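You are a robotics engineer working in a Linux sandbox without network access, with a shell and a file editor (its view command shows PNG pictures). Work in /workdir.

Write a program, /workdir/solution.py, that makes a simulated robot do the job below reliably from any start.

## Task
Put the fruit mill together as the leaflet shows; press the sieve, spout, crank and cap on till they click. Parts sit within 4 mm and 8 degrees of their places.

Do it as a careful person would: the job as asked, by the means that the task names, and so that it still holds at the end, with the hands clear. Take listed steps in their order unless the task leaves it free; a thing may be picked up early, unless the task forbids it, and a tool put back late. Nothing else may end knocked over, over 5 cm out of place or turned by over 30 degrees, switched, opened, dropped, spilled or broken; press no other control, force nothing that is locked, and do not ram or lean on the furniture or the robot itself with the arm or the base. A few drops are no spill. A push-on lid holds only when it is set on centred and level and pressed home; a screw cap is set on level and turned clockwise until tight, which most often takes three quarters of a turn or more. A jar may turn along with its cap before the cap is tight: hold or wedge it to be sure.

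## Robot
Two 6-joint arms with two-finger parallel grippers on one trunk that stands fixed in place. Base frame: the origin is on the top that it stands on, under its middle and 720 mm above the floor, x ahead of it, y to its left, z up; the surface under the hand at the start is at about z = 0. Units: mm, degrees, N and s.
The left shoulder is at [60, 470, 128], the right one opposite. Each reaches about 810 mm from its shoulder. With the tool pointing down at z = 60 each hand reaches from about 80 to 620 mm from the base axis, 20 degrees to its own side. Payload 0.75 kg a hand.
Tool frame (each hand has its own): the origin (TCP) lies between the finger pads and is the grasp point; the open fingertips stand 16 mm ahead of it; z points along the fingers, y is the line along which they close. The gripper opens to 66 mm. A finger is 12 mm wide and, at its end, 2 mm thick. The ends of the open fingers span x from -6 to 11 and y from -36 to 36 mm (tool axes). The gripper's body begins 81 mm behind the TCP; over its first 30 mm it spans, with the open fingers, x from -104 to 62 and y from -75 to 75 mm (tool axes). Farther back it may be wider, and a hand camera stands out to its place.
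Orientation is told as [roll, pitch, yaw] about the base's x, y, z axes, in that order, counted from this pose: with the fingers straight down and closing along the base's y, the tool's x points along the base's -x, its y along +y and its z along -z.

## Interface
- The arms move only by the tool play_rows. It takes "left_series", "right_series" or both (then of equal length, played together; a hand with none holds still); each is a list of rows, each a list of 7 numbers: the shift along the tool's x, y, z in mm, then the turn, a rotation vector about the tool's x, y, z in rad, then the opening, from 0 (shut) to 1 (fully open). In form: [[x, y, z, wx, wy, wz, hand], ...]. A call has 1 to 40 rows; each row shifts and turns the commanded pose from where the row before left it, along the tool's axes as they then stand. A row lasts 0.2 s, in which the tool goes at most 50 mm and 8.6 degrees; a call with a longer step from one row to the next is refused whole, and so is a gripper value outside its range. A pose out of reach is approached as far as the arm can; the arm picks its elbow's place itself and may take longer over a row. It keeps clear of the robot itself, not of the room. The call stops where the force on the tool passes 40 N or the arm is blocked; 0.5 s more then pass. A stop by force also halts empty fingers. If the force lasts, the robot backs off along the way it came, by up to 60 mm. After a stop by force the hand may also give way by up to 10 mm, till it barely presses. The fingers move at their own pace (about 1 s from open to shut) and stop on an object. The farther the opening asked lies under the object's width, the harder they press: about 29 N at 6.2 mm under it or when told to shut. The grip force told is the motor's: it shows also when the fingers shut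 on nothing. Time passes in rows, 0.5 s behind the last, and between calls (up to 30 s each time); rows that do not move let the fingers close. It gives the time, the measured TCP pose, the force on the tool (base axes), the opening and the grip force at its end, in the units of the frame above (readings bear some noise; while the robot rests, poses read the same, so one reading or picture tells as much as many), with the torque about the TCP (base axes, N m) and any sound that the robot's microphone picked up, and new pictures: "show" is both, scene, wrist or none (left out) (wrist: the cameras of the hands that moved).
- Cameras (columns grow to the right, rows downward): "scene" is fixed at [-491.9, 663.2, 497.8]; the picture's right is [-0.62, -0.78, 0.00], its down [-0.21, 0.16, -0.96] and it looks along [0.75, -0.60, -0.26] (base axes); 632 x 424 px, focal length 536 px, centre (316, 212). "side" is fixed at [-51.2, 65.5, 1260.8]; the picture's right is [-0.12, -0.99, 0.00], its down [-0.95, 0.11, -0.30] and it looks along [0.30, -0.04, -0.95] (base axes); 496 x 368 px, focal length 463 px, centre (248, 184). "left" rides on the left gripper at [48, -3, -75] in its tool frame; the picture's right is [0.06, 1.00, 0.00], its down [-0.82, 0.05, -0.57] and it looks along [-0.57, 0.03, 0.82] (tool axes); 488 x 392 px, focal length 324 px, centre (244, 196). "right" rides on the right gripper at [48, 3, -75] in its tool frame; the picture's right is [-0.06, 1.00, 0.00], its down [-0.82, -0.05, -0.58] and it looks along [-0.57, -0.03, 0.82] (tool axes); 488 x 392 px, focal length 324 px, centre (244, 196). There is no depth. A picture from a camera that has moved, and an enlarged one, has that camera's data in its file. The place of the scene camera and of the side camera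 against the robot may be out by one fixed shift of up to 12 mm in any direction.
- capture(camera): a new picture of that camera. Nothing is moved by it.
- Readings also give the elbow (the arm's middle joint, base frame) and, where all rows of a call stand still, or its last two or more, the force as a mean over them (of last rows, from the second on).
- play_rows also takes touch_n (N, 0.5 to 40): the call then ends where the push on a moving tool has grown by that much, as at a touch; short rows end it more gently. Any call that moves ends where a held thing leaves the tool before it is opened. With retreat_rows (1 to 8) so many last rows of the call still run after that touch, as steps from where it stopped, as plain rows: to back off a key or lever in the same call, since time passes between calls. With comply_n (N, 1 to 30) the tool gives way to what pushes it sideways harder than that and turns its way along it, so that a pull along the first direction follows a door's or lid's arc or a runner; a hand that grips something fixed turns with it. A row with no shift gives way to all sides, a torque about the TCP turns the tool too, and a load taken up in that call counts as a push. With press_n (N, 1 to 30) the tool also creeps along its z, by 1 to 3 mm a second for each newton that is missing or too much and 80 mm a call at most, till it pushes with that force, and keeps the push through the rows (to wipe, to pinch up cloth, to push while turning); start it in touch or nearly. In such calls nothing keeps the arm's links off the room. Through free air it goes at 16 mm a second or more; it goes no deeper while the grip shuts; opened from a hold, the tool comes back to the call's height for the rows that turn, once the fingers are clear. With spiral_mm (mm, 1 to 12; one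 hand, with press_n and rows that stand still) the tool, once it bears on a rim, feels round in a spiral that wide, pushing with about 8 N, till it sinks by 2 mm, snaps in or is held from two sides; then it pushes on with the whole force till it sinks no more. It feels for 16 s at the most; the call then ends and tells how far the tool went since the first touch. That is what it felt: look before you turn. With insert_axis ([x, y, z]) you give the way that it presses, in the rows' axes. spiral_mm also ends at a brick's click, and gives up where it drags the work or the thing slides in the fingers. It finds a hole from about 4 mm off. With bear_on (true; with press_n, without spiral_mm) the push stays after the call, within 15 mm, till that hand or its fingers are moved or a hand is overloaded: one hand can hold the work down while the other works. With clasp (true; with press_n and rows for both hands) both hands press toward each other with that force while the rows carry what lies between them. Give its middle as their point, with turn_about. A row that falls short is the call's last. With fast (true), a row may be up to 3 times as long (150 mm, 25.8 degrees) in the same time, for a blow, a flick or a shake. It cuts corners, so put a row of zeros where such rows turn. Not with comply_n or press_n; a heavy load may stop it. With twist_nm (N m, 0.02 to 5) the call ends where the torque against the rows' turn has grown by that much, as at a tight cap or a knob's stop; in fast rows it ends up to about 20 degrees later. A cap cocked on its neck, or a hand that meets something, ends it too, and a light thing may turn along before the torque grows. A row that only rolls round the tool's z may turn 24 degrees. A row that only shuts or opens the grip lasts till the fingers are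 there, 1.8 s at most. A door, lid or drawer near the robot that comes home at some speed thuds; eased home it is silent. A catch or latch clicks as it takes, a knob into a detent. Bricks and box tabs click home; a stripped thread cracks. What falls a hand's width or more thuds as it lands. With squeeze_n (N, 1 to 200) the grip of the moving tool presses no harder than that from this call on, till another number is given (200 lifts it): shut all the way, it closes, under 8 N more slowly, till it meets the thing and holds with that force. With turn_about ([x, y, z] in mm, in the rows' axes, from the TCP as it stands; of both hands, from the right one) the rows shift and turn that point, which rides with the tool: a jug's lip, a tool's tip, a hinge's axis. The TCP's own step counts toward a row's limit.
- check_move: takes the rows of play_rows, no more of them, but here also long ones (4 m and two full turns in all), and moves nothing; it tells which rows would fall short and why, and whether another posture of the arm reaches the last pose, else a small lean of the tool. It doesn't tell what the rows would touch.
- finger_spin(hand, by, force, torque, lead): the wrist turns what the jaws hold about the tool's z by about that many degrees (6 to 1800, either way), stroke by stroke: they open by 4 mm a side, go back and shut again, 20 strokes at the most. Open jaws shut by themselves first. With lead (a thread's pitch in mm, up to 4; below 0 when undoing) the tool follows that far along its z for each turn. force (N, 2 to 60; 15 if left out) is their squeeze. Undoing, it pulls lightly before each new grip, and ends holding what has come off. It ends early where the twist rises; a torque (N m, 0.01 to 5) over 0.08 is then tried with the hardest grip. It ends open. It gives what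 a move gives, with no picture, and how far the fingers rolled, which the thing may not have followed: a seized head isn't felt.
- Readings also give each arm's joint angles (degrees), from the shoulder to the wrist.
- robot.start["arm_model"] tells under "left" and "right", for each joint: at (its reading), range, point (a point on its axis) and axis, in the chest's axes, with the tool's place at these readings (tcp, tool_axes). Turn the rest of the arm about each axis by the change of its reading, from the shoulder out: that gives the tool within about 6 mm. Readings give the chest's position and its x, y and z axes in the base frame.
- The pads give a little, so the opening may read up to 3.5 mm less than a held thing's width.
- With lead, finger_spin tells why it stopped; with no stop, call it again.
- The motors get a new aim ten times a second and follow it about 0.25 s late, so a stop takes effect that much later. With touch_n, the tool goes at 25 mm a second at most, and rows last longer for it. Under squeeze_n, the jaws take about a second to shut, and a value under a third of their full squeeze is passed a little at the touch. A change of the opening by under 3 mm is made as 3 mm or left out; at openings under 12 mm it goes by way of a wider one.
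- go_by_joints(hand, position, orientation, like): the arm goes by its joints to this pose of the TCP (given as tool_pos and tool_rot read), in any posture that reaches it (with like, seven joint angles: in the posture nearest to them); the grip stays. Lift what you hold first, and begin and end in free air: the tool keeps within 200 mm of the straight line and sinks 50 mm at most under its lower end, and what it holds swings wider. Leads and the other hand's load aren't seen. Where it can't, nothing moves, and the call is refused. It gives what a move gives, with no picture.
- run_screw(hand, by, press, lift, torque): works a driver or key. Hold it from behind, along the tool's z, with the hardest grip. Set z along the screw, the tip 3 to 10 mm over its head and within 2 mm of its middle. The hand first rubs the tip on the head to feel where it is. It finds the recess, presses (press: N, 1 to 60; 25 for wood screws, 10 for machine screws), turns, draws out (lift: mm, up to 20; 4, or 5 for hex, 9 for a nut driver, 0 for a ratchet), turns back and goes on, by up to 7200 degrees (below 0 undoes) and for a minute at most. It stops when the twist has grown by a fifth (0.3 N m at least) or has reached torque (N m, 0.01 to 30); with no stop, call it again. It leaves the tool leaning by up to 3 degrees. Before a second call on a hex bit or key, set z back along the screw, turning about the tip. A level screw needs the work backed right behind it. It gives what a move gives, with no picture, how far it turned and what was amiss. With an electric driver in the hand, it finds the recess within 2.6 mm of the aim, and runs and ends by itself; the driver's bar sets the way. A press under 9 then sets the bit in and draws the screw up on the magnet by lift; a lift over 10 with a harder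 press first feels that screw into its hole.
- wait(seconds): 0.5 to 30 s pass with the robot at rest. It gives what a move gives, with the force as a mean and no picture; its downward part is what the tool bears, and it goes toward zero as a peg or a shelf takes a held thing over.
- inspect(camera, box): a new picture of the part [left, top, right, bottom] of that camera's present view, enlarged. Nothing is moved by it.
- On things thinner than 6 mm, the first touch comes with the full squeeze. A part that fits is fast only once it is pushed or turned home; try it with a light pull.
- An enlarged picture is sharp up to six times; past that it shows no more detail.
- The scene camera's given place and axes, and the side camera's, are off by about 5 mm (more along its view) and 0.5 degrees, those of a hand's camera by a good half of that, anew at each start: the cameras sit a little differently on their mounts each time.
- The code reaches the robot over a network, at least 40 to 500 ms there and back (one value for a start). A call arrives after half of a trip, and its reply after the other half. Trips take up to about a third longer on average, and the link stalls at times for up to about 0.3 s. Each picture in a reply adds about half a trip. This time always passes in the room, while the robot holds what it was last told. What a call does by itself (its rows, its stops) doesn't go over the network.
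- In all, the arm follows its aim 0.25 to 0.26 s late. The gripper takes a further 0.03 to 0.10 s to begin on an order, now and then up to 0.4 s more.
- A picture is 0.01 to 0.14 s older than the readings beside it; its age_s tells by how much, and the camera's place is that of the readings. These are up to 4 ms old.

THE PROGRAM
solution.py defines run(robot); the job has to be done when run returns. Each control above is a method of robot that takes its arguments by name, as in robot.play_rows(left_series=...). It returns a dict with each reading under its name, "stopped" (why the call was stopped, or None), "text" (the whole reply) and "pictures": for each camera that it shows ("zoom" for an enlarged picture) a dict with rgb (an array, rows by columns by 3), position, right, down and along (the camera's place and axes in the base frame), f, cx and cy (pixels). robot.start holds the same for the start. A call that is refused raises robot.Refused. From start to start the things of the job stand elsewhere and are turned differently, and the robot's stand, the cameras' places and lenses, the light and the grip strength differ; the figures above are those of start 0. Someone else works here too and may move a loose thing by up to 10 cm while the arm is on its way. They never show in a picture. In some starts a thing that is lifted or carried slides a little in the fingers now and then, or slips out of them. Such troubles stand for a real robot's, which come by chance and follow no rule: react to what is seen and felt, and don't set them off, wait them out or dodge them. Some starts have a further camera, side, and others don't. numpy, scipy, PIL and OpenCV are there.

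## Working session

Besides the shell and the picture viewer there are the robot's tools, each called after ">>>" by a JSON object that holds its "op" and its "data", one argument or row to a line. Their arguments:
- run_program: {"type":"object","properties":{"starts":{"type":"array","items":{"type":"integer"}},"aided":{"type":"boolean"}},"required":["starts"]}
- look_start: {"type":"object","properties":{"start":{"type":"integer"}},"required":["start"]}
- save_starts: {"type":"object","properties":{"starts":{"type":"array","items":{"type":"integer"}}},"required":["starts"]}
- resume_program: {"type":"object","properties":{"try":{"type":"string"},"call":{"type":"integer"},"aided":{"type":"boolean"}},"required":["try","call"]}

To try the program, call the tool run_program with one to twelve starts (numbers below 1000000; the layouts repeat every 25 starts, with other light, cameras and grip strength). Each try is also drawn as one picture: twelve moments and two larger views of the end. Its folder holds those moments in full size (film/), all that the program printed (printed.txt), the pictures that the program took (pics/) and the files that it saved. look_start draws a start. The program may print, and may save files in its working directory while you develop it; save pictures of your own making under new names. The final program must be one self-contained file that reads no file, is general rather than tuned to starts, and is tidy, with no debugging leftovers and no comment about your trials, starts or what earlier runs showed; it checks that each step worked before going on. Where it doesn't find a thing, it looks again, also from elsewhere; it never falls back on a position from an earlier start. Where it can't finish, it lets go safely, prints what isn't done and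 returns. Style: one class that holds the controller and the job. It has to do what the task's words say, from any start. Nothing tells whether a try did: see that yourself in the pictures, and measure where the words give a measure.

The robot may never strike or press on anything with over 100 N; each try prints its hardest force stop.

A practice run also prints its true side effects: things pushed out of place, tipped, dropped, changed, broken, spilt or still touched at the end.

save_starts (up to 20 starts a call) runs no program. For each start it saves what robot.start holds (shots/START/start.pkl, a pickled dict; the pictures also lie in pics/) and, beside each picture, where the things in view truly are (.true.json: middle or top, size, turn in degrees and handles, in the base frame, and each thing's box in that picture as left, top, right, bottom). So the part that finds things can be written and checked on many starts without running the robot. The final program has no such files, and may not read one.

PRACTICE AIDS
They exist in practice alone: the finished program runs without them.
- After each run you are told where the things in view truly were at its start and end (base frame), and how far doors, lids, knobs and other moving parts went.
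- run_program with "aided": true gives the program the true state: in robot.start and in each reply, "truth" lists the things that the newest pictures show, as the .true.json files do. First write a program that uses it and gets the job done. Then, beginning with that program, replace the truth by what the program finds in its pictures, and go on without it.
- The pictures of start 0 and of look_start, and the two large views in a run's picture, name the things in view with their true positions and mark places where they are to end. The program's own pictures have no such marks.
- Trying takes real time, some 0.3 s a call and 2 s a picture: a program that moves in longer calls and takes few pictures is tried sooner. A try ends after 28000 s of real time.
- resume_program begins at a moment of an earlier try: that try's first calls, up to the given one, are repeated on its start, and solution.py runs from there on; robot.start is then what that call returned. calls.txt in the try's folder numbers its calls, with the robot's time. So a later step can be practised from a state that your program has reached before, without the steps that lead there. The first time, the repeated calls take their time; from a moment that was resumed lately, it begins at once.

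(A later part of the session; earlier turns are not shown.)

```bash
cd /workdir; cat > tab.py <<'E'
import json,glob,pickle
T={}
for i in range(40):
    d={}
    for f in glob.glob(f'shots/{i}/pics/*.true.json'):
        j=json.load(open(f))
        for t in j['things']: d[t['name']]=t
        if i==0: print([k for k in j])
    T[i]=d
for n in ['pulp bowl','peel cup','hopper','pusher']:
    print(n)
    for i in range(28):
        t=T[i].get(n)
        if t: print(i,t['centre'],t['size'],t['yaw'],t['tilt'],t['foot_top_z'],[k for k in t if k not in('name','centre','size','yaw','tilt','foot_top_z','box')])
print(set(n for i in T for n in T[i]))
for i in range(40):
    s=pickle.load(open(f'shots/{i}/start.pkl','rb'))
    print(i,list(s['pictures']),s['left_tool_pos'],s['right_tool_pos'],s['chest position'],s['arm_model']['right']['point'][1],s['pictures']['right']['f'], s['pictures']['scene']['position'])
E
python3 tab.py
```

```text
['time_s', 'things']
['time_s', 'things']
['time_s', 'things']
['time_s', 'things']
pulp bowl
0 [463.0, -277.0, 24.0] [84.0, 82.0, 48.0] 107.0 0 [0.0, 48.0] []
1 [266.0, -413.0, 24.0] [84.0, 82.0, 48.0] 37.0 0 [0.0, 48.0] []
2 [239.0, -186.0, 24.0] [84.0, 82.0, 48.0] 175.0 0 [0.0, 48.0] []
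3 [134.0, -261.0, 24.0] [84.0, 82.0, 48.0] -14.0 0 [0.0, 48.0] []
4 [256.0, -447.0, 24.0] [84.0, 82.0, 48.0] 40.0 0 [0.0, 48.0] []
5 [233.0, -454.0, 24.0] [84.0, 82.0, 48.0] 82.0 0 [0.0, 48.0] []
6 [406.0, -321.0, 24.0] [84.0, 82.0, 48.0] 169.0 0 [0.0, 48.0] []
7 [220.0, -389.0, 24.0] [84.0, 82.0, 48.0] 98.0 0 [0.0, 48.0] []
8 [161.0, -105.0, 24.0] [84.0, 82.0, 48.0] 173.0 0 [0.0, 48.0] []
9 [233.0, -467.0, 24.0] [84.0, 82.0, 48.0] 5.0 0 [0.0, 48.0] []
10 [206.0, -398.0, 24.0] [84.0, 82.0, 48.0] 50.0 0 [0.0, 48.0] []
11 [404.0, -349.0, 24.0] [84.0, 82.0, 48.0] -93.0 0 [0.0, 48.0] []
12 [393.0, -213.0, 24.0] [84.0, 82.0, 48.0] -27.0 0 [0.0, 48.0] []
13 [127.0, -192.0, 24.0] [84.0, 82.0, 48.0] -80.0 0 [0.0, 48.0] []
14 [414.0, -315.0, 24.0] [84.0, 82.0, 48.0] 94.0 0 [0.0, 48.0] []
15 [113.0, -228.0, 24.0] [84.0, 82.0, 48.0] -69.0 0 [0.0, 48.0] []
16 [226.0, -429.0, 24.0] [84.0, 82.0, 48.0] -86.0 0 [0.0, 48.0] []
17 [130.0, -162.0, 24.0] [84.0, 82.0, 48.0] -88.0 0 [0.0, 48.0] []
18 [152.0, -276.0, 24.0] [84.0, 82.0, 48.0] -126.0 0 [0.0, 48.0] []
19 [228.0, -455.0, 24.0] [84.0, 82.0, 48.0] 174.0 0 [0.0, 48.0] []
20 [159.0, -222.0, 24.0] [84.0, 82.0, 48.0] -130.0 0 [0.0, 48.0] []
21 [222.0, -405.0, 24.0] [84.0, 82.0, 48.0] -24.0 0 [0.0, 48.0] []
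22 [222.0, -335.0, 24.0] [84.0, 82.0, 48.0] 18.0 0 [0.0, 48.0] []
23 [394.0, -444.0, 24.0] [84.0, 82.0, 48.0] -105.0 0 [0.0, 48.0] []
24 [404.0, -281.0, 24.0] [84.0, 82.0, 48.0] 39.0 0 [0.0, 48.0] []
25 [463.0, -277.0, 24.0] [84.0, 82.0, 48.0] 107.0 0 [0.0, 48.0] []
26 [266.0, -413.0, 24.0] [84.0, 82.0, 48.0] 37.0 0 [0.0, 48.0] []
27 [239.0, -186.0, 24.0] [84.0, 82.0, 48.0] 175.0 0 [0.0, 48.0] []
peel cup
0 [222.0, -488.0, 26.0] [52.0, 51.0, 52.0] -63.0 0 [0.0, 52.0] []
1 [225.0, -215.0, 26.0] [52.0, 51.0, 52.0] 86.0 0 [0.0, 52.0] []
2 [260.0, -396.0, 26.0] [52.0, 51.0, 52.0] -135.0 0 [0.0, 52.0] []
3 [249.0, -198.0, 26.0] [52.0, 51.0, 52.0] 95.0 0 [0.0, 52.0] []
4 [472.0, -374.0, 26.0] [52.0, 51.0, 52.0] -40.0 0 [0.0, 52.0] []
5 [217.0, -299.0, 26.0] [52.0, 51.0, 52.0] -94.0 0 [0.0, 52.0] []
6 [59.0, -235.0, 26.0] [52.0, 51.0, 52.0] -69.0 0 [0.0, 52.0] []
7 [7.0, -245.0, 26.0] [52.0, 51.0, 52.0] -74.0 0 [0.0, 52.0] []
8 [365.0, -363.0, 26.0] [52.0, 51.0, 52.0] -72.0 0 [0.0, 52.0] []
9 [230.0, -308.0, 26.0] [52.0, 51.0, 52.0] -66.0 0 [0.0, 52.0] []
10 [196.0, -149.0, 26.0] [52.0, 51.0, 52.0] 138.0 0 [0.0, 52.0] []
11 [404.0, -210.0, 26.0] [52.0, 51.0, 52.0] 50.0 0 [0.0, 52.0] []
12 [186.0, -151.0, 26.0] [52.0, 51.0, 52.0] -83.0 0 [0.0, 52.0] []
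13 [210.0, -341.0, 26.0] [52.0, 51.0, 52.0] -30.0 0 [0.0, 52.0] []
14 [213.0, -438.0, 26.0] [52.0, 51.0, 52.0] 21.0 0 [0.0, 52.0] []
15 [168.0, -103.0, 26.0] [52.0, 51.0, 52.0] -48.0 0 [0.0, 52.0] []
16 [201.0, -155.0, 26.0] [52.0, 51.0, 52.0] 80.0 0 [0.0, 52.0] []
17 [429.0, -174.0, 26.0] [52.0, 51.0, 52.0] -80.0 0 [0.0, 52.0] []
18 [270.0, -323.0, 26.0] [52.0, 51.0, 52.0] 46.0 0 [0.0, 52.0] []
19 [212.0, -168.0, 26.0] [52.0, 51.0, 52.0] 162.0 0 [0.0, 52.0] []
20 [397.0, -213.0, 26.0] [52.0, 51.0, 52.0] 11.0 0 [0.0, 52.0] []
21 [219.0, -216.0, 26.0] [52.0, 51.0, 52.0] -94.0 0 [0.0, 52.0] []
22 [218.0, -223.0, 26.0] [52.0, 51.0, 52.0] 132.0 0 [0.0, 52.0] []
23 [157.0, -269.0, 26.0] [52.0, 51.0, 52.0] 115.0 0 [0.0, 52.0] []
24 [75.0, -322.0, 26.0] [52.0, 51.0, 52.0] 120.0 0 [0.0, 52.0] []
25 [222.0, -488.0, 26.0] [52.0, 51.0, 52.0] -63.0 0 [0.0, 52.0] []
26 [225.0, -215.0, 26.0] [52.0, 51.0, 52.0] 86.0 0 [0.0, 52.0] []
27 [260.0, -396.0, 26.0] [52.0, 51.0, 52.0] -135.0 0 [0.0, 52.0] []
hopper
0 [584.0, -547.0, 37.0] [92.0, 92.0, 74.0] -8.0 0 [0.0, 74.0] []
1 [431.0, -201.0, 37.0] [92.0, 92.0, 74.0] 151.0 0 [0.0, 74.0] []
2 [524.0, -532.0, 37.0] [92.0, 92.0, 74.0] 33.0 0 [0.0, 74.0] []
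3 [414.0, -481.0, 45.0] [92.0, 92.0, 74.0] -53.0 0 [8.0, 82.0] []
4 [206.0, -304.0, 37.0] [92.0, 92.0, 74.0] -111.0 0 [0.0, 74.0] []
5 [440.0, -417.0, 37.0] [92.0, 92.0, 74.0] 164.0 0 [0.0, 74.0] []
6 [167.0, -273.0, 37.0] [92.0, 92.0, 74.0] 12.0 0 [0.0, 74.0] []
7 [387.0, -207.0, 37.0] [92.0, 92.0, 74.0] -109.0 0 [0.0, 74.0] []
8 [403.0, -251.0, 31.0] [92.0, 92.0, 74.0] 80.0 61 [-41.0, 103.0] []
9 [475.0, -291.0, 31.0] [92.0, 92.0, 74.0] -50.0 62 [-44.0, 106.0] []
10 [395.0, -381.0, 34.0] [92.0, 92.0, 74.0] -55.0 55 [-37.0, 104.0] []
11 [211.0, -405.0, 37.0] [92.0, 92.0, 74.0] -123.0 0 [0.0, 74.0] []
12 [450.0, -463.0, 31.0] [92.0, 92.0, 74.0] -143.0 61 [-40.0, 102.0] []
13 [396.0, -346.0, 37.0] [92.0, 92.0, 74.0] 89.0 0 [0.0, 74.0] []
14 [219.0, -347.0, 31.0] [92.0, 92.0, 74.0] -62.0 62 [-40.0, 101.0] []
15 [305.0, -310.0, 45.0] [92.0, 92.0, 74.0] 135.0 0 [8.0, 82.0] []
16 [404.0, -344.0, 45.0] [92.0, 92.0, 74.0] 170.0 0 [8.0, 82.0] []
17 [139.0, -325.0, 37.0] [92.0, 92.0, 74.0] 135.0 0 [0.0, 74.0] []
18 [230.0, -578.0, 37.0] [92.0, 92.0, 74.0] 61.0 0 [0.0, 74.0] []
19 [451.0, -407.0, 31.0] [92.0, 92.0, 74.0] -131.0 62 [-40.0, 101.0] []
20 [493.0, -452.0, 37.0] [92.0, 92.0, 74.0] 124.0 0 [0.0, 74.0] []
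21 [576.0, -560.0, 31.0] [92.0, 92.0, 74.0] 168.0 61 [-40.0, 102.0] []
22 [413.0, -517.0, 45.0] [92.0, 92.0, 74.0] 48.0 0 [8.0, 82.0] []
23 [569.0, -552.0, 37.0] [92.0, 92.0, 74.0] -71.0 0 [0.0, 74.0] []
24 [316.0, -436.0, 45.0] [92.0, 92.0, 74.0] -136.0 0 [8.0, 82.0] []
25 [584.0, -547.0, 37.0] [92.0, 92.0, 74.0] -8.0 0 [0.0, 74.0] []
26 [431.0, -201.0, 37.0] [92.0, 92.0, 74.0] 151.0 0 [0.0, 74.0] []
27 [524.0, -532.0, 37.0] [92.0, 92.0, 74.0] 33.0 0 [0.0, 74.0] []
pusher
0 [186.0, -245.0, 49.0] [35.0, 35.0, 98.0] 77.0 0 [0.0, 98.0] []
1 [176.0, -283.0, 49.0] [35.0, 35.0, 98.0] -174.0 0 [0.0, 98.0] []
2 [181.0, -358.0, 49.0] [35.0, 35.0, 98.0] -162.0 0 [0.0, 98.0] []
3 [457.0, -374.0, 49.0] [35.0, 35.0, 98.0] 165.0 0 [0.0, 98.0] []
4 [490.0, -277.0, 49.0] [35.0, 35.0, 98.0] 127.0 0 [0.0, 98.0] []
5 [117.0, -349.0, 49.0] [35.0, 35.0, 98.0] 148.0 0 [0.0, 98.0] []
6 [219.0, -395.0, 49.0] [35.0, 35.0, 98.0] -164.0 0 [0.0, 98.0] []
7 [192.0, -218.0, 49.0] [35.0, 35.0, 98.0] -18.0 0 [0.0, 98.0] []
8 [186.0, -303.0, 49.0] [35.0, 35.0, 98.0] 49.0 0 [0.0, 98.0] []
9 [451.0, -434.0, 49.0] [35.0, 35.0, 98.0] 101.0 0 [0.0, 98.0] []
10 [430.0, -236.0, 49.0] [35.0, 35.0, 98.0] -6.0 0 [0.0, 98.0] []
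11 [169.0, -240.0, 49.0] [35.0, 35.0, 98.0] 148.0 0 [0.0, 98.0] []
12 [15.0, -269.0, 49.0] [35.0, 35.0, 98.0] -125.0 0 [0.0, 98.0] []
13 [438.0, -116.0, 49.0] [35.0, 35.0, 98.0] -65.0 0 [0.0, 98.0] []
14 [543.0, -403.0, 49.0] [35.0, 35.0, 98.0] 23.0 0 [0.0, 98.0] []
15 [487.0, -203.0, 16.0] [35.0, 35.0, 98.0] 101.0 94 [-11.0, 43.0] []
16 [124.0, -306.0, 49.0] [35.0, 35.0, 98.0] -179.0 0 [0.0, 98.0] []
17 [430.0, -365.0, 49.0] [35.0, 35.0, 98.0] -12.0 0 [0.0, 98.0] []
18 [346.0, -449.0, 57.0] [35.0, 35.0, 98.0] 131.0 0 [8.0, 106.0] []
19 [341.0, -265.0, 57.0] [35.0, 35.0, 98.0] -13.0 0 [8.0, 106.0] []
20 [136.0, -322.0, 49.0] [35.0, 35.0, 98.0] -18.0 0 [0.0, 98.0] []
21 [453.0, -381.0, 49.0] [35.0, 35.0, 98.0] -145.0 0 [0.0, 98.0] []
22 [470.0, -374.0, 49.0] [35.0, 35.0, 98.0] 23.0 0 [0.0, 98.0] []
23 [231.0, -368.0, 49.0] [35.0, 35.0, 98.0] 16.0 0 [0.0, 98.0] []
24 [187.0, -171.0, 49.0] [35.0, 35.0, 98.0] -169.0 0 [0.0, 98.0] []
25 [186.0, -245.0, 49.0] [35.0, 35.0, 98.0] 77.0 0 [0.0, 98.0] []
26 [176.0, -283.0, 49.0] [35.0, 35.0, 98.0] -174.0 0 [0.0, 98.0] []
27 [181.0, -358.0, 49.0] [35.0, 35.0, 98.0] -162.0 0 [0.0, 98.0] []
{'hopper holder', 'leaflet', 'wing nut', 'mill seal', 'press handle', 'press basket', 'drain disc', 'pulp bowl', 'juice beaker', 'hopper', 'juice pan', 'drying rack', 'parts board', 'pusher', 'cone sieve', 'washer', 'peel spout', 'brass collar', 'cross beam', 'crank', 'crank cap', 'spindle', 'peel cup', 'auger'}
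0 ['scene', 'right', 'left', 'side'] [397.1, 469.4, 278.0] [311.5, -279.1, 283.1] [0.0, 0.1, 128.1] [60.0, -470.0, 0.0] 323.9 [-491.9  663.2  497.8]
1 ['scene', 'right', 'left', 'side'] [299.9, 470.6, 325.4] [295.4, -296.5, 313.0] [0.0, 0.0, 128.1] [60.0, -470.0, 0.0] 323.9 [ 300.2 -881.4  567.8]
2 ['scene', 'right', 'left', 'side'] [300.1, 469.9, 325.9] [344.8, -345.7, 316.2] [-0.0, -0.1, 127.9] [60.0, -470.0, 0.0] 323.9 [-475.7  730.5  424.7]
3 ['scene', 'right', 'left', 'side'] [287.0, 46.1, 280.2] [334.1, -251.2, 282.9] [-0.1, -0.0, 128.0] [60.0, -470.0, 0.0] 323.9 [577.  547.4 494.1]
4 ['scene', 'right', 'left', 'side'] [396.7, 470.4, 277.9] [348.4, -396.8, 283.0] [-0.1, 0.0, 128.0] [60.0, -470.0, 0.0] 323.9 [ 128.3 -932.5  473.7]
5 ['scene', 'right', 'left', 'side'] [300.4, 470.3, 326.1] [315.4, -410.9, 335.2] [0.0, -0.0, 127.9] [60.0, -470.0, 0.0] 323.9 [  77.3 -959.3  536.7]
6 ['scene', 'right', 'left', 'side'] [396.8, 471.0, 277.9] [387.7, -353.5, 282.1] [-0.0, -0.1, 128.2] [60.0, -470.0, 0.0] 323.9 [-414.1  705.7  437.2]
7 ['scene', 'right', 'left', 'side'] [396.3, 469.5, 278.3] [325.6, -263.7, 282.9] [-0.1, 0.2, 128.1] [60.0, -470.0, 0.0] 323.9 [-413.4 -662.5  537.9]
8 ['scene', 'right', 'left', 'side'] [285.9, 52.1, 280.5] [325.7, -262.7, 283.4] [-0.1, 0.1, 128.0] [60.0, -470.0, 0.0] 323.9 [-637.4  731.   451.2]
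9 ['scene', 'right', 'left', 'side'] [396.8, 470.9, 278.3] [327.6, -344.3, 283.3] [-0.1, -0.2, 128.0] [60.0, -470.0, 0.0] 323.9 [  76.8 -920.3  504.6]
10 ['scene', 'right', 'left', 'side'] [286.4, 49.9, 280.2] [341.9, -329.6, 283.4] [0.3, -0.1, 128.0] [60.0, -470.0, 0.0] 323.9 [ 120.2 -892.9  552.5]
11 ['scene', 'right', 'left', 'side'] [286.0, 51.9, 280.4] [396.6, -469.4, 276.5] [0.1, 0.0, 128.1] [60.0, -470.0, 0.0] 323.9 [-145.4  592.6  370. ]
12 ['scene', 'right', 'left', 'side'] [286.9, 45.1, 281.1] [281.8, -215.2, 314.4] [-0.0, 0.0, 127.8] [60.0, -470.0, 0.0] 323.9 [-284.3  660.3  384.1]
13 ['scene', 'right', 'left', 'side'] [283.2, 63.9, 281.3] [263.0, -121.4, 310.2] [-0.0, -0.2, 128.1] [60.0, -470.0, 0.0] 323.9 [-237.1  569.9  529.3]
14 ['scene', 'right', 'left', 'side'] [396.9, 470.5, 279.9] [285.0, -210.8, 283.2] [-0.0, 0.0, 128.2] [60.0, -470.0, 0.0] 323.9 [ -53.2 -924.1  460.4]
15 ['scene', 'right', 'left', 'side'] [276.4, 87.7, 280.9] [261.7, -126.0, 317.3] [0.0, 0.1, 128.1] [60.0, -470.0, 0.0] 323.9 [  90.8 -887.3  554.6]
16 ['scene', 'right', 'left', 'side'] [300.2, 470.4, 325.4] [305.9, -286.5, 318.8] [-0.1, -0.0, 128.1] [60.0, -470.0, 0.0] 323.9 [ 334.9 -877.9  548.8]
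17 ['scene', 'right', 'left', 'side'] [279.1, 78.9, 281.1] [316.9, -273.5, 305.0] [-0.0, -0.1, 128.0] [60.0, -470.0, 0.0] 323.9 [-252.4  576.   449.6]
18 ['scene', 'right', 'left', 'side'] [300.3, 469.9, 326.4] [304.8, -360.4, 338.1] [-0.1, 0.3, 128.1] [60.0, -470.0, 0.0] 323.9 [  -12.2 -1026.9   552.8]
19 ['scene', 'right', 'left', 'side'] [300.6, 470.1, 326.2] [344.3, -424.0, 317.2] [-0.2, -0.2, 128.0] [60.0, -470.0, 0.0] 323.9 [-346.9  668.4  599.2]
20 ['scene', 'right', 'left', 'side'] [284.1, 60.6, 280.3] [308.0, -283.6, 324.3] [-0.0, 0.0, 128.1] [60.0, -470.0, 0.0] 323.9 [-361.1  547.9  446.1]
21 ['scene', 'right', 'left', 'side'] [300.2, 470.4, 326.4] [277.0, -314.0, 342.1] [-0.1, -0.0, 128.1] [60.0, -470.0, 0.0] 323.9 [-388.4  702.1  570.4]
22 ['scene', 'right', 'left', 'side'] [300.0, 469.8, 324.0] [335.5, -455.7, 327.4] [0.1, 0.1, 128.0] [60.0, -470.0, 0.0] 323.9 [  -59.2 -1012.    465.1]
23 ['scene', 'right', 'left', 'side'] [396.4, 470.8, 278.3] [324.6, -384.6, 283.0] [-0.0, -0.1, 128.0] [60.0, -470.0, 0.0] 323.9 [  -44.6 -1076.    577.6]
24 ['scene', 'right', 'left', 'side'] [396.6, 469.8, 278.6] [286.0, -209.2, 282.2] [0.0, -0.2, 128.0] [60.0, -470.0, 0.0] 323.9 [-364.9 -730.9  558.3]
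25 ['scene', 'right', 'left', 'side'] [300.9, 469.6, 323.6] [277.7, -220.6, 328.1] [0.1, -0.1, 128.1] [60.0, -470.0, 0.0] 323.9 [-366.6  768.8  524.6]
26 ['scene', 'right', 'left', 'side'] [396.3, 470.8, 277.8] [330.8, -256.5, 282.1] [0.1, -0.1, 128.1] [60.0, -470.0, 0.0] 323.9 [-379.6 -699.1  462.2]
27 ['scene', 'right', 'left', 'side'] [396.8, 469.4, 279.3] [299.2, -293.3, 282.9] [-0.0, 0.0, 127.9] [60.0, -470.0, 0.0] 323.9 [  -33.5 -1029.2   640.7]
28 ['scene', 'right', 'left', 'side'] [288.3, 37.0, 280.2] [370.3, -389.8, 283.1] [-0.0, -0.2, 128.0] [60.0, -470.0, 0.0] 323.9 [  174.2 -1039.5   549. ]
29 ['scene', 'right', 'left', 'side'] [396.7, 470.6, 277.7] [317.7, -371.9, 283.1] [-0.0, 0.0, 128.0] [60.0, -470.0, 0.0] 323.9 [-332.1  704.5  440.1]
30 ['scene', 'right', 'left', 'side'] [300.4, 470.4, 326.0] [282.4, -309.0, 335.1] [0.1, 0.1, 128.0] [60.0, -470.0, 0.0] 323.9 [-519.6  663.9  366.9]
31 ['scene', 'right', 'left', 'side'] [396.9, 470.5, 278.5] [330.4, -257.3, 282.1] [0.1, -0.2, 128.1] [60.0, -470.0, 0.0] 323.9 [-297.3  747.9  564.7]
32 ['scene', 'right', 'left', 'side'] [286.5, 48.0, 280.9] [384.0, -381.6, 282.6] [0.0, -0.2, 127.9] [60.0, -470.0, 0.0] 323.9 [115.  691.7 372.6]
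33 ['scene', 'right', 'left', 'side'] [283.5, 62.5, 280.4] [302.3, -184.6, 282.7] [-0.1, -0.2, 128.0] [60.0, -470.0, 0.0] 323.9 [-293.2  565.5  394.3]
34 ['scene', 'right', 'left', 'side'] [396.5, 470.8, 278.8] [402.9, -446.3, 283.1] [0.0, 0.1, 127.9] [60.0, -470.0, 0.0] 323.9 [-378.5  681.7  401.1]
35 ['scene', 'right', 'left', 'side'] [300.3, 470.6, 324.2] [286.0, -209.9, 327.7] [0.1, 0.2, 128.0] [60.0, -470.0, 0.0] 323.9 [  88.  -906.4  437.8]
36 ['scene', 'right', 'left', 'side'] [285.1, 55.5, 280.5] [396.5, -469.4, 276.6] [0.2, -0.0, 127.8] [60.0, -470.0, 0.0] 323.9 [-160.6  557.8  471.2]
37 ['scene', 'right', 'left', 'side'] [396.5, 470.3, 278.8] [294.4, -197.3, 282.1] [0.1, 0.1, 127.9] [60.0, -470.0, 0.0] 323.9 [-435.1  814.   547.7]
38 ['scene', 'right', 'left', 'side'] [329.3, 131.7, 281.4] [301.1, -186.8, 282.2] [0.2, 0.0, 128.0] [60.0, -470.0, 0.0] 323.9 [-249.6  611.9  377. ]
39 ['scene', 'right', 'left', 'side'] [396.6, 470.5, 279.8] [317.8, -272.5, 283.2] [-0.1, 0.1, 128.1] [60.0, -470.0, 0.0] 323.9 [  301.4 -1325.3   434. ]
```

```bash
cd /workdir; cat > solution.py <<'E'
import numpy as np, cv2
from scipy.spatial.transform import Rotation as Rot
R0=np.diag([-1.,1,-1])
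def pose(r,h):
    return np.array(r[h+'_tool_pos'],float), Rot.from_euler('xyz',r[h+'_tool_rot'],degrees=True).as_matrix()@R0
def run(robot):
    r=robot.start
    print(r.keys())
    print(r.get('truth'))
    def go(h,p,R,g=1.0,show='both'):
        nonlocal r
        p0,Rc=pose(r,h)
        d=np.array(p)-p0; w=Rot.from_matrix(Rc.T@R).as_rotvec()
        n=int(max(np.linalg.norm(d)/30,np.degrees(np.linalg.norm(w))/7,1))+1
        rows=[]
        for i in range(n):
            rows.append(list(Rc.T@d/n)+list(w/n)+[g]); Rc=Rc@Rot.from_rotvec(w/n).as_matrix()
        r=robot.play_rows(**{h+'_series':[[float(x) for x in q] for q in rows]},show=show)
        print(p,r['text'])
    Rl=Rot.from_euler('y',-25,degrees=True).as_matrix()@R0
    go('right',[400,-260,300],Rl)
    for box in [[0,0,244,196],[244,0,488,196],[0,196,244,392],[244,196,488,392]]:
        z=robot.inspect(camera='right',box=box)
    print(z['text'],{k:(v if k!='rgb' else v.shape) for k,v in z['pictures']['zoom'].items()})
E
```

```text
(no output)
```

>>> {"op": "run_program", "data": {
  "starts": [2],
  "aided": true
}}

```text
start 2: the program ran to its end; ended at 2 s after 5 calls; force stops 0; side effects: none; picture: runs/003_start2/film.png
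truly, at the start (base frame, mm): pulp bowl middle [239.0, -186.0, 24.0], turned 175.0 degrees; peel cup middle [260.0, -396.0, 26.0], turned -135.0 degrees; auger middle [145.0, -4.0, 40.0], turned -85.0 degrees; mill seal middle [298.0, 101.0, 40.0], turned -2.0 degrees; brass collar middle [294.0, 44.0, 40.0], turned -113.0 degrees; hopper middle [524.0, -532.0, 37.0], turned 33.0 degrees; pusher middle [181.0, -358.0, 49.0], turned -162.0 degrees; cone sieve middle [214.0, 61.0, 40.0], turned 99.0 degrees; peel spout middle [233.0, -39.0, 40.0], turned 99.0 degrees; crank middle [359.0, -19.0, 41.0], turned 11.0 degrees; crank cap middle [371.0, 69.0, 40.0], turned 104.0 degrees; washer middle [245.0, 332.0, 19.0], turned -90.0 degrees; drain disc middle [330.0, 322.0, 13.0], turned -90.0 degrees; hopper holder middle [425.0, -505.0, 11.0], turned -90.0 degrees; spindle middle [335.0, 207.0, 65.0], turned -90.0 degrees; press basket middle [295.0, 687.0, 38.0], turned -90.0 degrees
truly, at the end (base frame, mm): pulp bowl middle [239.0, -186.0, 24.0], turned 175.0 degrees; peel cup middle [260.0, -396.0, 26.0], turned -135.0 degrees; auger middle [145.0, -4.0, 40.0], turned -85.0 degrees; mill seal middle [298.0, 101.0, 40.0], turned -2.0 degrees; brass collar middle [294.0, 44.0, 40.0], turned -113.0 degrees; hopper middle [524.0, -532.0, 37.0], turned 33.0 degrees; pusher middle [181.0, -358.0, 49.0], turned -162.0 degrees; cone sieve middle [214.0, 61.0, 40.0], turned 99.0 degrees; peel spout middle [233.0, -39.0, 40.0], turned 99.0 degrees; crank middle [359.0, -19.0, 41.0], turned 11.0 degrees; crank cap middle [371.0, 69.0, 40.0], turned 104.0 degrees; leaflet middle [629.0, -205.0, 133.0], turned -90.0 degrees; washer middle [245.0, 332.0, 19.0], turned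 -90.0 degrees; drain disc middle [330.0, 322.0, 13.0], turned -90.0 degrees; spindle middle [335.0, 207.0, 65.0], turned -90.0 degrees; press handle middle [415.0, 312.0, 17.0], turned -90.0 degrees
 -532.0, 37.0], 'size': [92.0, 92.0, 74.0], 'yaw': 33.0, 'tilt': 0, 'foot_top_z': [0.0, 74.0]}, {'name': 'pusher', 'centre': [181.0, -358.0, 49.0], 'size': [35.0, 35.0, 98.0], 'yaw': -162.0, 'tilt': 0, 'foot_top_z': [0.0, 98.0]}, {'name': 'cone sieve', 'centre': [214.0, 61.0, 40.0], 'size': [54.0, 54.0, 88.0], 'yaw': 99.0, 'tilt': 90, 'foot_top_z': [13.0, 67.0]}, {'name': 'peel spout', 'centre': [233.0, -39.0, 40.0], 'size': [31.0, 31.0, 36.0], 'yaw': 99.0, 'tilt': 90, 'foot_top_z': [25.0, 55.0]}, {'name': 'crank', 'centre': [359.0, -19.0, 41.0], 'size': [86.0, 21.0, 62.0], 'yaw': 11.0, 'tilt': 90, 'foot_top_z': [29.0, 52.0]}, {'name': 'crank cap', 'centre': [371.0, 69.0, 40.0], 'size': [21.0, 21.0, 18.0], 'yaw': 104.0, 'tilt': 90, 'foot_top_z': [29.0, 51.0]}, {'name': 'washer', 'centre': [245.0, 332.0, 19.0], 'size': [23.0, 23.0, 3.0], 'yaw': -90.0, 'tilt': 0, 'foot_top_z': [17.0, 20.0]}, {'name': 'drain disc', 'centre': [330.0, 322.0, 13.0], 'size': [59.0, 59.0, 10.0], 'yaw': -90.0, 'tilt': 0, 'foot_top_z': [8.0, 18.0]}, {'name': 'hopper holder', 'centre': [425.0, -505.0, 11.0], 'size': [90.0, 160.0, 22.0], 'yaw': -90.0, 'tilt': 0, 'foot_top_z': [0.0, 22.0]}, {'name': 'spindle', 'centre': [335.0, 207.0, 65.0], 'size': [27.0, 27.0, 113.0], 'yaw': -90.0, 'tilt': 0, 'foot_top_z': [8.0, 121.0]}, {'name': 'press basket', 'centre': [295.0, 687.0, 38.0], 'size': [86.0, 86.0, 75.0], 'yaw': -90.0, 'tilt': 0, 'foot_top_z': [0.0, 75.0]}]
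[400, -260, 300] time: 1.4
left_tool_pos: [300.1, 469.9, 325.9]
left_tool_rot: [0.1, 0.4, 0.0]
left_ft_force: [0.1, 1.6, -0.9]
left_torque: [-0.02, 0.05, 0.01]
left_finger_gap: 66.1
left_gripper_force: 0.0
left_joint angles: [0.1, -19.3, 0.0, 90.8, -0.1, 108.9, 0.1]
left_elbow: [17.1, 470.1, 431.0]
right_tool_pos: [397.1, -263.3, 306.2]
right_tool_rot: [0.4, -25.2, -0.2]
right_ft_force: [1.2, 1.0, 4.1]
right_torque: [-0.07, 0.23, -0.03]
right_finger_gap: 66.1
right_gripper_force: 0.0
right_joint angles: [39.2, -5.5, 0.0, 85.0, -15.6, 80.7, 39.1]
right_elbow: [84.1, -451.1, 431.9]
right joints allow a turn about the tool's z of: [130.0, -210.0]
chest position: [-0.0, -0.1, 127.9]
chest axes: [[1.0, 0.0, 0.0], [0.0, 1.0, 0.0], [0.0, 0.0, 1.0]]
2.00 times; it has an f, cx and cy of its own {'position': array([ 322.1, -259.4,  354.6]), 'right': array([0.054 , 0.9981, 0.0284]), 'down': array([ 0.4915, -0.0514,  0.8694]), 'along': array([ 0.8692, -0.033 , -0.4933]), 'f': 647.8, 'cx': 0.0, 'cy': 0.0, 'age_s': 0.017, 'rgb': (392, 488, 3)}
```

```bash
cd /workdir; ls -R runs/003_start2; cat runs/003_start2/calls.txt; cd runs/003_start2/pics; python3 -c "
from PIL import Image
import glob
f=sorted(glob.glob('*zoom*.png')); print(f)
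W=Image.new('RGB',(976,784))
for i,p in enumerate(f): W.paste(Image.open(p),((i%2)*488,(i//2)*392))
W.rotate(180).resize((1952,1568),Image.LANCZOS).save('/workdir/pics/leaf.png')
"
```

```text
runs/003_start2:
calls.txt
film
film.png
pics
printed.txt
solution.py

runs/003_start2/film:
00_0s.png
01_0s.png
02_0s.png
03_1s.png
04_1s.png
05_1s.png
06_1s.png
07_1s.png
08_1s.png
09_2s.png
10_2s.png
11_2s.png

runs/003_start2/pics:
000_left.json
000_left.png
000_right.json
000_right.png
000_scene.json
000_scene.png
000_side.json
000_side.png
001_right.json
001_right.png
001_scene.json
001_scene.png
002_zoom.json
002_zoom.png
003_zoom.json
003_zoom.png
004_zoom.json
004_zoom.png
005_zoom.json
005_zoom.png
1 1.4 s play_rows
2 1.6 s inspect
3 1.8 s inspect
4 1.9 s inspect
5 2.1 s inspect
['002_zoom.png', '003_zoom.png', '004_zoom.png', '005_zoom.png']
```

View /workdir/pics/leaf.png

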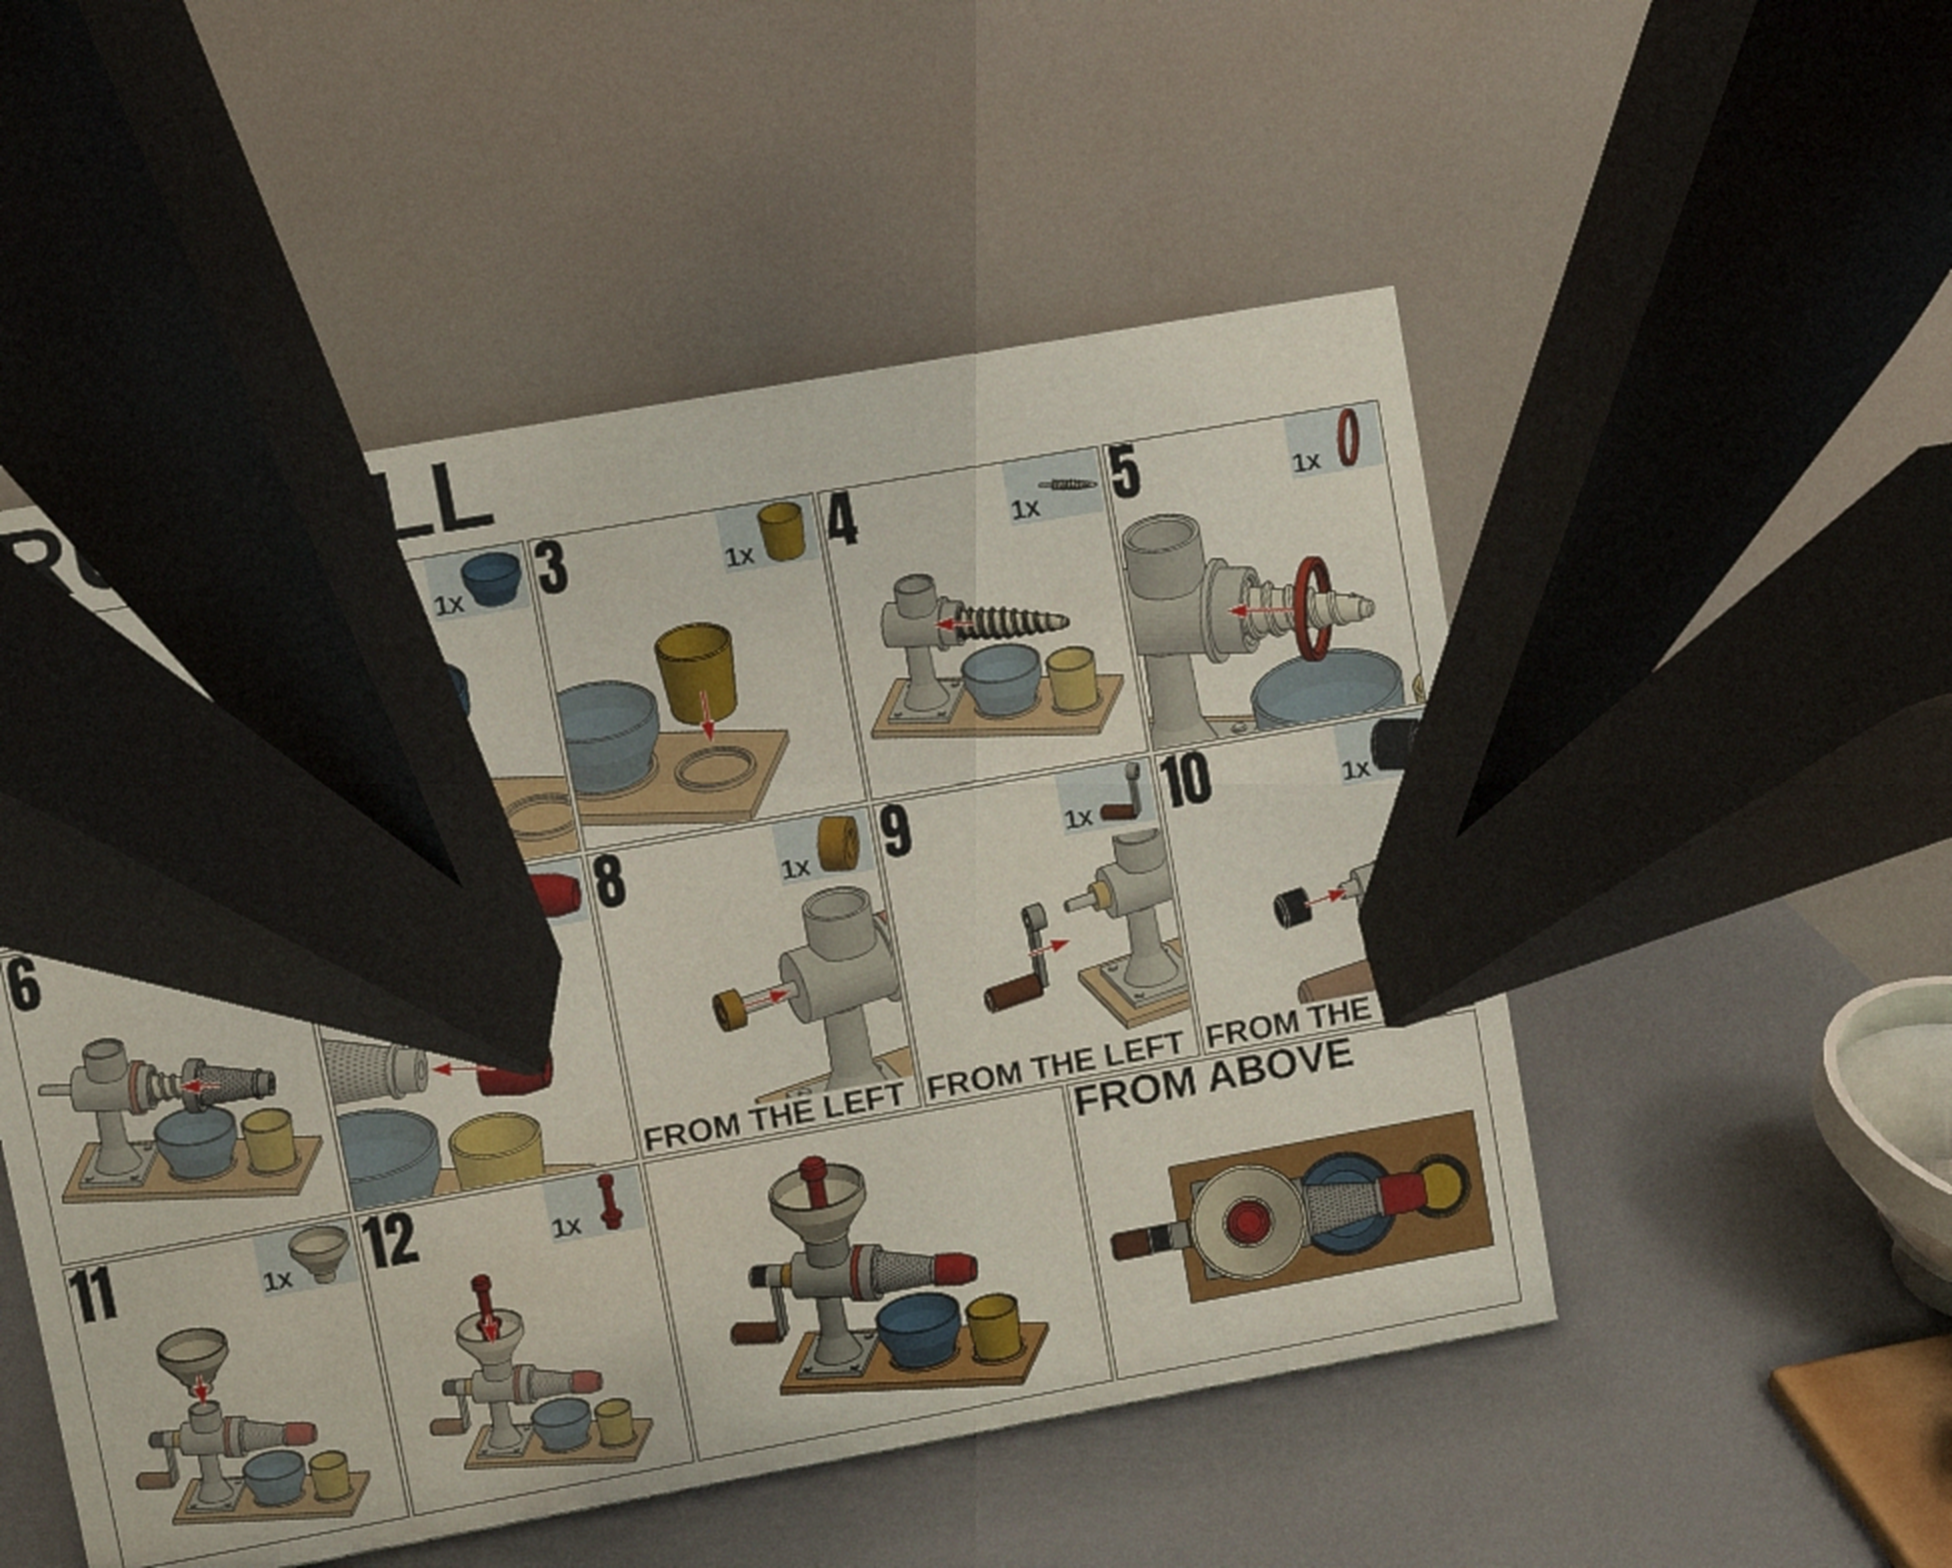

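```bash
cd /workdir; cat > solution.py <<'E'
import numpy as np, cv2
from scipy.spatial.transform import Rotation as Rot
R0=np.diag([-1.,1,-1])
def pose(r,h):
    return np.array(r[h+'_tool_pos'],float), Rot.from_euler('xyz',r[h+'_tool_rot'],degrees=True).as_matrix()@R0
def run(robot):
    r=robot.start
    T={t['name']:np.array(t['centre']) for t in r['truth']}
    def zoom(cam,P,size):
        c=r['pictures'][cam]
        d=np.array(P)-c['position']; z=d@c['along']
        u=c['cx']+c['f']*(d@c['right'])/z; v=c['cy']+c['f']*(d@c['down'])/z
        h=c['f']*size/z/2
        H,W=c['rgb'].shape[:2]
        try:
            z=robot.inspect(camera=cam,box=[int(max(0,u-h)),int(max(0,v-h*H/W)),int(min(W,u+h)),int(min(H,v+h*H/W))])
            print(z['text'],z['pictures']['zoom']['rgb'].shape)
        except robot.Refused as e: print(e)
    for cam in ['scene','side']:
        zoom(cam,[330,-200,100],230)
        zoom(cam,T['auger'],230)
        zoom(cam,(T['cone sieve']+T['peel spout'])/2,200)
        zoom(cam,(T['crank']+T['brass collar'])/2,200)
        zoom(cam,T['hopper'],160)
        zoom(cam,T['pusher'],200)
E
```

```text
(no output)
```

>>> {"op": "run_program", "data": {
  "starts": [3,13,16],
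  "aided": true
}}

```text
start 3: the program ran to its end; ended at 5 s after 12 calls; force stops 0; side effects: none; picture: runs/004_start3/film.png
truly, at the start (base frame, mm): pulp bowl middle [134.0, -261.0, 24.0], turned -14.0 degrees; peel cup middle [249.0, -198.0, 26.0], turned 95.0 degrees; auger middle [217.0, 22.0, 40.0], turned -94.0 degrees; mill seal middle [385.0, 101.0, 40.0], turned -11.0 degrees; brass collar middle [371.0, 46.0, 40.0], turned -122.0 degrees; hopper middle [414.0, -481.0, 45.0], turned -53.0 degrees; pusher middle [457.0, -374.0, 49.0], turned 165.0 degrees; cone sieve middle [295.0, 74.0, 40.0], turned 90.0 degrees; peel spout middle [298.0, -27.0, 40.0], turned 90.0 degrees; crank middle [426.0, -27.0, 41.0], turned 2.0 degrees; crank cap middle [451.0, 58.0, 40.0], turned 95.0 degrees; spindle middle [335.0, 207.0, 65.0], turned -90.0 degrees; drying rack middle [344.0, 25.0, 17.0], turned -88.0 degrees; wing nut middle [250.0, 204.0, 19.0], turned -90.0 degrees; leaflet middle [620.0, -196.0, 133.0], turned -88.0 degrees; washer middle [245.0, 267.0, 19.0], turned -90.0 degrees
truly, at the end (base frame, mm): pulp bowl middle [134.0, -261.0, 24.0], turned -14.0 degrees; peel cup middle [249.0, -198.0, 26.0], turned 95.0 degrees; auger middle [217.0, 22.0, 40.0], turned -94.0 degrees; mill seal middle [385.0, 101.0, 40.0], turned -11.0 degrees; brass collar middle [371.0, 46.0, 40.0], turned -122.0 degrees; hopper middle [414.0, -481.0, 45.0], turned -53.0 degrees; pusher middle [457.0, -374.0, 49.0], turned 165.0 degrees; cone sieve middle [295.0, 74.0, 40.0], turned 90.0 degrees; peel spout middle [298.0, -27.0, 40.0], turned 90.0 degrees; crank middle [426.0, -27.0, 41.0], turned 2.0 degrees; crank cap middle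 [451.0, 58.0, 40.0], turned 95.0 degrees; spindle middle [335.0, 207.0, 65.0], turned -90.0 degrees; drying rack middle [344.0, 25.0, 17.0], turned -88.0 degrees; wing nut middle [250.0, 204.0, 19.0], turned -90.0 degrees; leaflet middle [620.0, -196.0, 133.0], turned -88.0 degrees; washer middle [245.0, 267.0, 19.0], turned -90.0 degrees
4.16 times; it has an f, cx and cy of its own (424, 632, 3)
3.56 times; it has an f, cx and cy of its own (424, 632, 3)
3.96 times; it has an f, cx and cy of its own (424, 632, 3)
3.83 times; it has an f, cx and cy of its own (424, 632, 3)
7.44 times; it has an f, cx and cy of its own (424, 632, 3)
5.37 times; it has an f, cx and cy of its own (424, 632, 3)
4.49 times; it has an f, cx and cy of its own (368, 496, 3)
4.84 times; it has an f, cx and cy of its own (368, 496, 3)
5.58 times; it has an f, cx and cy of its own (368, 496, 3)
5.70 times; it has an f, cx and cy of its own (368, 496, 3)
6.44 times; it has an f, cx and cy of its own (368, 496, 3)
5.33 times; it has an f, cx and cy of its own (368, 496, 3)

start 13: the program ran to its end; ended at 1 s after 12 calls; force stops 0; side effects: none; picture: runs/004_start13/film.png
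truly, at the start (base frame, mm): pulp bowl middle [127.0, -192.0, 24.0], turned -80.0 degrees; peel cup middle [210.0, -341.0, 26.0], turned -30.0 degrees; auger middle [177.0, 84.0, 40.0], turned -100.0 degrees; mill seal middle [352.0, 147.0, 40.0], turned -17.0 degrees; brass collar middle [333.0, 93.0, 40.0], turned -128.0 degrees; hopper middle [396.0, -346.0, 37.0], turned 89.0 degrees; pusher middle [438.0, -116.0, 49.0], turned -65.0 degrees; cone sieve middle [260.0, 129.0, 40.0], turned 85.0 degrees; peel spout middle [254.0, 28.0, 40.0], turned 84.0 degrees; crank middle [381.0, 15.0, 41.0], turned -4.0 degrees; crank cap middle [414.0, 97.0, 40.0], turned 90.0 degrees; spindle middle [285.0, 257.0, 65.0], turned -90.0 degrees; drying rack middle [305.0, 75.0, 17.0], turned -94.0 degrees; wing nut middle [365.0, 254.0, 19.0], turned -90.0 degrees; wing nut middle [200.0, 254.0, 19.0], turned -90.0 degrees; washer middle [195.0, 317.0, 19.0], turned -90.0 degrees
truly, at the end (base frame, mm): pulp bowl middle [127.0, -192.0, 24.0], turned -80.0 degrees; peel cup middle [210.0, -341.0, 26.0], turned -30.0 degrees; auger middle [177.0, 84.0, 40.0], turned -100.0 degrees; mill seal middle [352.0, 147.0, 40.0], turned -17.0 degrees; brass collar middle [333.0, 93.0, 40.0], turned -128.0 degrees; hopper middle [396.0, -346.0, 37.0], turned 89.0 degrees; pusher middle [438.0, -116.0, 49.0], turned -65.0 degrees; cone sieve middle [260.0, 129.0, 40.0], turned 85.0 degrees; peel spout middle [254.0, 28.0, 40.0], turned 84.0 degrees; crank middle [381.0, 15.0, 41.0], turned -4.0 degrees; crank cap middle [414.0, 97.0, 40.0], turned 90.0 degrees; spindle middle [285.0, 257.0, 65.0], turned -90.0 degrees; drying rack middle [305.0, 75.0, 17.0], turned -94.0 degrees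; wing nut middle [365.0, 254.0, 19.0], turned -90.0 degrees; wing nut middle [200.0, 254.0, 19.0], turned -90.0 degrees; washer middle [195.0, 317.0, 19.0], turned -90.0 degrees
4.93 times; it has an f, cx and cy of its own (424, 632, 3)
3.65 times; it has an f, cx and cy of its own (424, 632, 3)
4.45 times; it has an f, cx and cy of its own (424, 632, 3)
4.79 times; it has an f, cx and cy of its own (424, 632, 3)
8.15 times; it has an f, cx and cy of its own (424, 632, 3)
5.69 times; it has an f, cx and cy of its own (424, 632, 3)
4.91 times; it has an f, cx and cy of its own (368, 496, 3)
5.18 times; it has an f, cx and cy of its own (368, 496, 3)
6.12 times; it has an f, cx and cy of its own (368, 496, 3)
6.20 times; it has an f, cx and cy of its own (368, 496, 3)
7.36 times; it has an f, cx and cy of its own (368, 496, 3)
6.12 times; it has an f, cx and cy of its own (368, 496, 3)

start 16: the program ran to its end; ended at 3 s after 12 calls; force stops 0; side effects: none; picture: runs/004_start16/film.png
truly, at the start (base frame, mm): pulp bowl middle [226.0, -429.0, 24.0], turned -86.0 degrees; peel cup middle [201.0, -155.0, 26.0], turned 80.0 degrees; auger middle [143.0, 42.0, 40.0], turned -96.0 degrees; mill seal middle [313.0, 115.0, 40.0], turned -13.0 degrees; brass collar middle [298.0, 60.0, 40.0], turned -125.0 degrees; hopper middle [404.0, -344.0, 45.0], turned 170.0 degrees; pusher middle [124.0, -306.0, 49.0], turned -179.0 degrees; cone sieve middle [223.0, 91.0, 40.0], turned 88.0 degrees; peel spout middle [222.0, -10.0, 40.0], turned 88.0 degrees; crank middle [350.0, -15.0, 41.0], turned -1.0 degrees; crank cap middle [378.0, 69.0, 40.0], turned 93.0 degrees; washer middle [245.0, 332.0, 19.0], turned -90.0 degrees; drain disc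 middle [330.0, 322.0, 13.0], turned -90.0 degrees; spindle middle [335.0, 207.0, 65.0], turned -90.0 degrees; press handle middle [415.0, 312.0, 17.0], turned -90.0 degrees; press basket middle [295.0, 687.0, 38.0], turned -90.0 degrees
truly, at the end (base frame, mm): pulp bowl middle [226.0, -429.0, 24.0], turned -86.0 degrees; peel cup middle [201.0, -155.0, 26.0], turned 80.0 degrees; auger middle [143.0, 42.0, 40.0], turned -96.0 degrees; mill seal middle [313.0, 115.0, 40.0], turned -13.0 degrees; brass collar middle [298.0, 60.0, 40.0], turned -125.0 degrees; hopper middle [404.0, -344.0, 45.0], turned 170.0 degrees; pusher middle [124.0, -306.0, 49.0], turned -179.0 degrees; cone sieve middle [223.0, 91.0, 40.0], turned 88.0 degrees; peel spout middle [222.0, -10.0, 40.0], turned 88.0 degrees; crank middle [350.0, -15.0, 41.0], turned -1.0 degrees; crank cap middle [378.0, 69.0, 40.0], turned 93.0 degrees; washer middle [245.0, 332.0, 19.0], turned -90.0 degrees; drain disc middle [330.0, 322.0, 13.0], turned -90.0 degrees; spindle middle [335.0, 207.0, 65.0], turned -90.0 degrees; press handle middle [415.0, 312.0, 17.0], turned -90.0 degrees; press basket middle [295.0, 687.0, 38.0], turned -90.0 degrees
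4.30 times; it has an f, cx and cy of its own (424, 632, 3)
5.58 times; it has an f, cx and cy of its own (424, 632, 3)
6.42 times; it has an f, cx and cy of its own (424, 632, 3)
6.23 times; it has an f, cx and cy of its own (424, 632, 3)
5.40 times; it has an f, cx and cy of its own (424, 632, 3)
4.66 times; it has an f, cx and cy of its own (424, 632, 3)
5.66 times; it has an f, cx and cy of its own (368, 496, 3)
5.75 times; it has an f, cx and cy of its own (368, 496, 3)
6.69 times; it has an f, cx and cy of its own (368, 496, 3)
6.80 times; it has an f, cx and cy of its own (368, 496, 3)
8.76 times; it has an f, cx and cy of its own (368, 496, 3)
6.69 times; it has an f, cx and cy of its own (368, 496, 3)
```

```bash
cd /workdir; cat > mont.py <<'E'
import sys
from PIL import Image, ImageDraw
def mont(files,out,cols=3,scale=1.0,label=True):
    ims=[Image.open(f).convert('RGB') for f in files]
    w=max(i.width for i in ims); h=max(i.height for i in ims)
    rows=(len(ims)+cols-1)//cols
    W=Image.new('RGB',(w*cols,h*rows))
    for k,(i,f) in enumerate(zip(ims,files)):
        if label: ImageDraw.Draw(i).text((2,2),f.split('/')[-1],fill=(0,255,0))
        W.paste(i,((k%cols)*w,(k//cols)*h))
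    if scale!=1: W=W.resize((int(W.width*scale),int(W.height*scale)),Image.LANCZOS)
    W.save(out)
if __name__=='__main__':
    mont(sys.argv[3:],'/workdir/pics/m.png',int(sys.argv[1]),float(sys.argv[2]))
E
python3 mont.py 3 1 runs/004_start3/pics/00[1-6]_zoom.png runs/004_start13/pics/00[1-4]_zoom.png runs/004_start16/pics/00[15]_zoom.png
```

```text
(no output)
```

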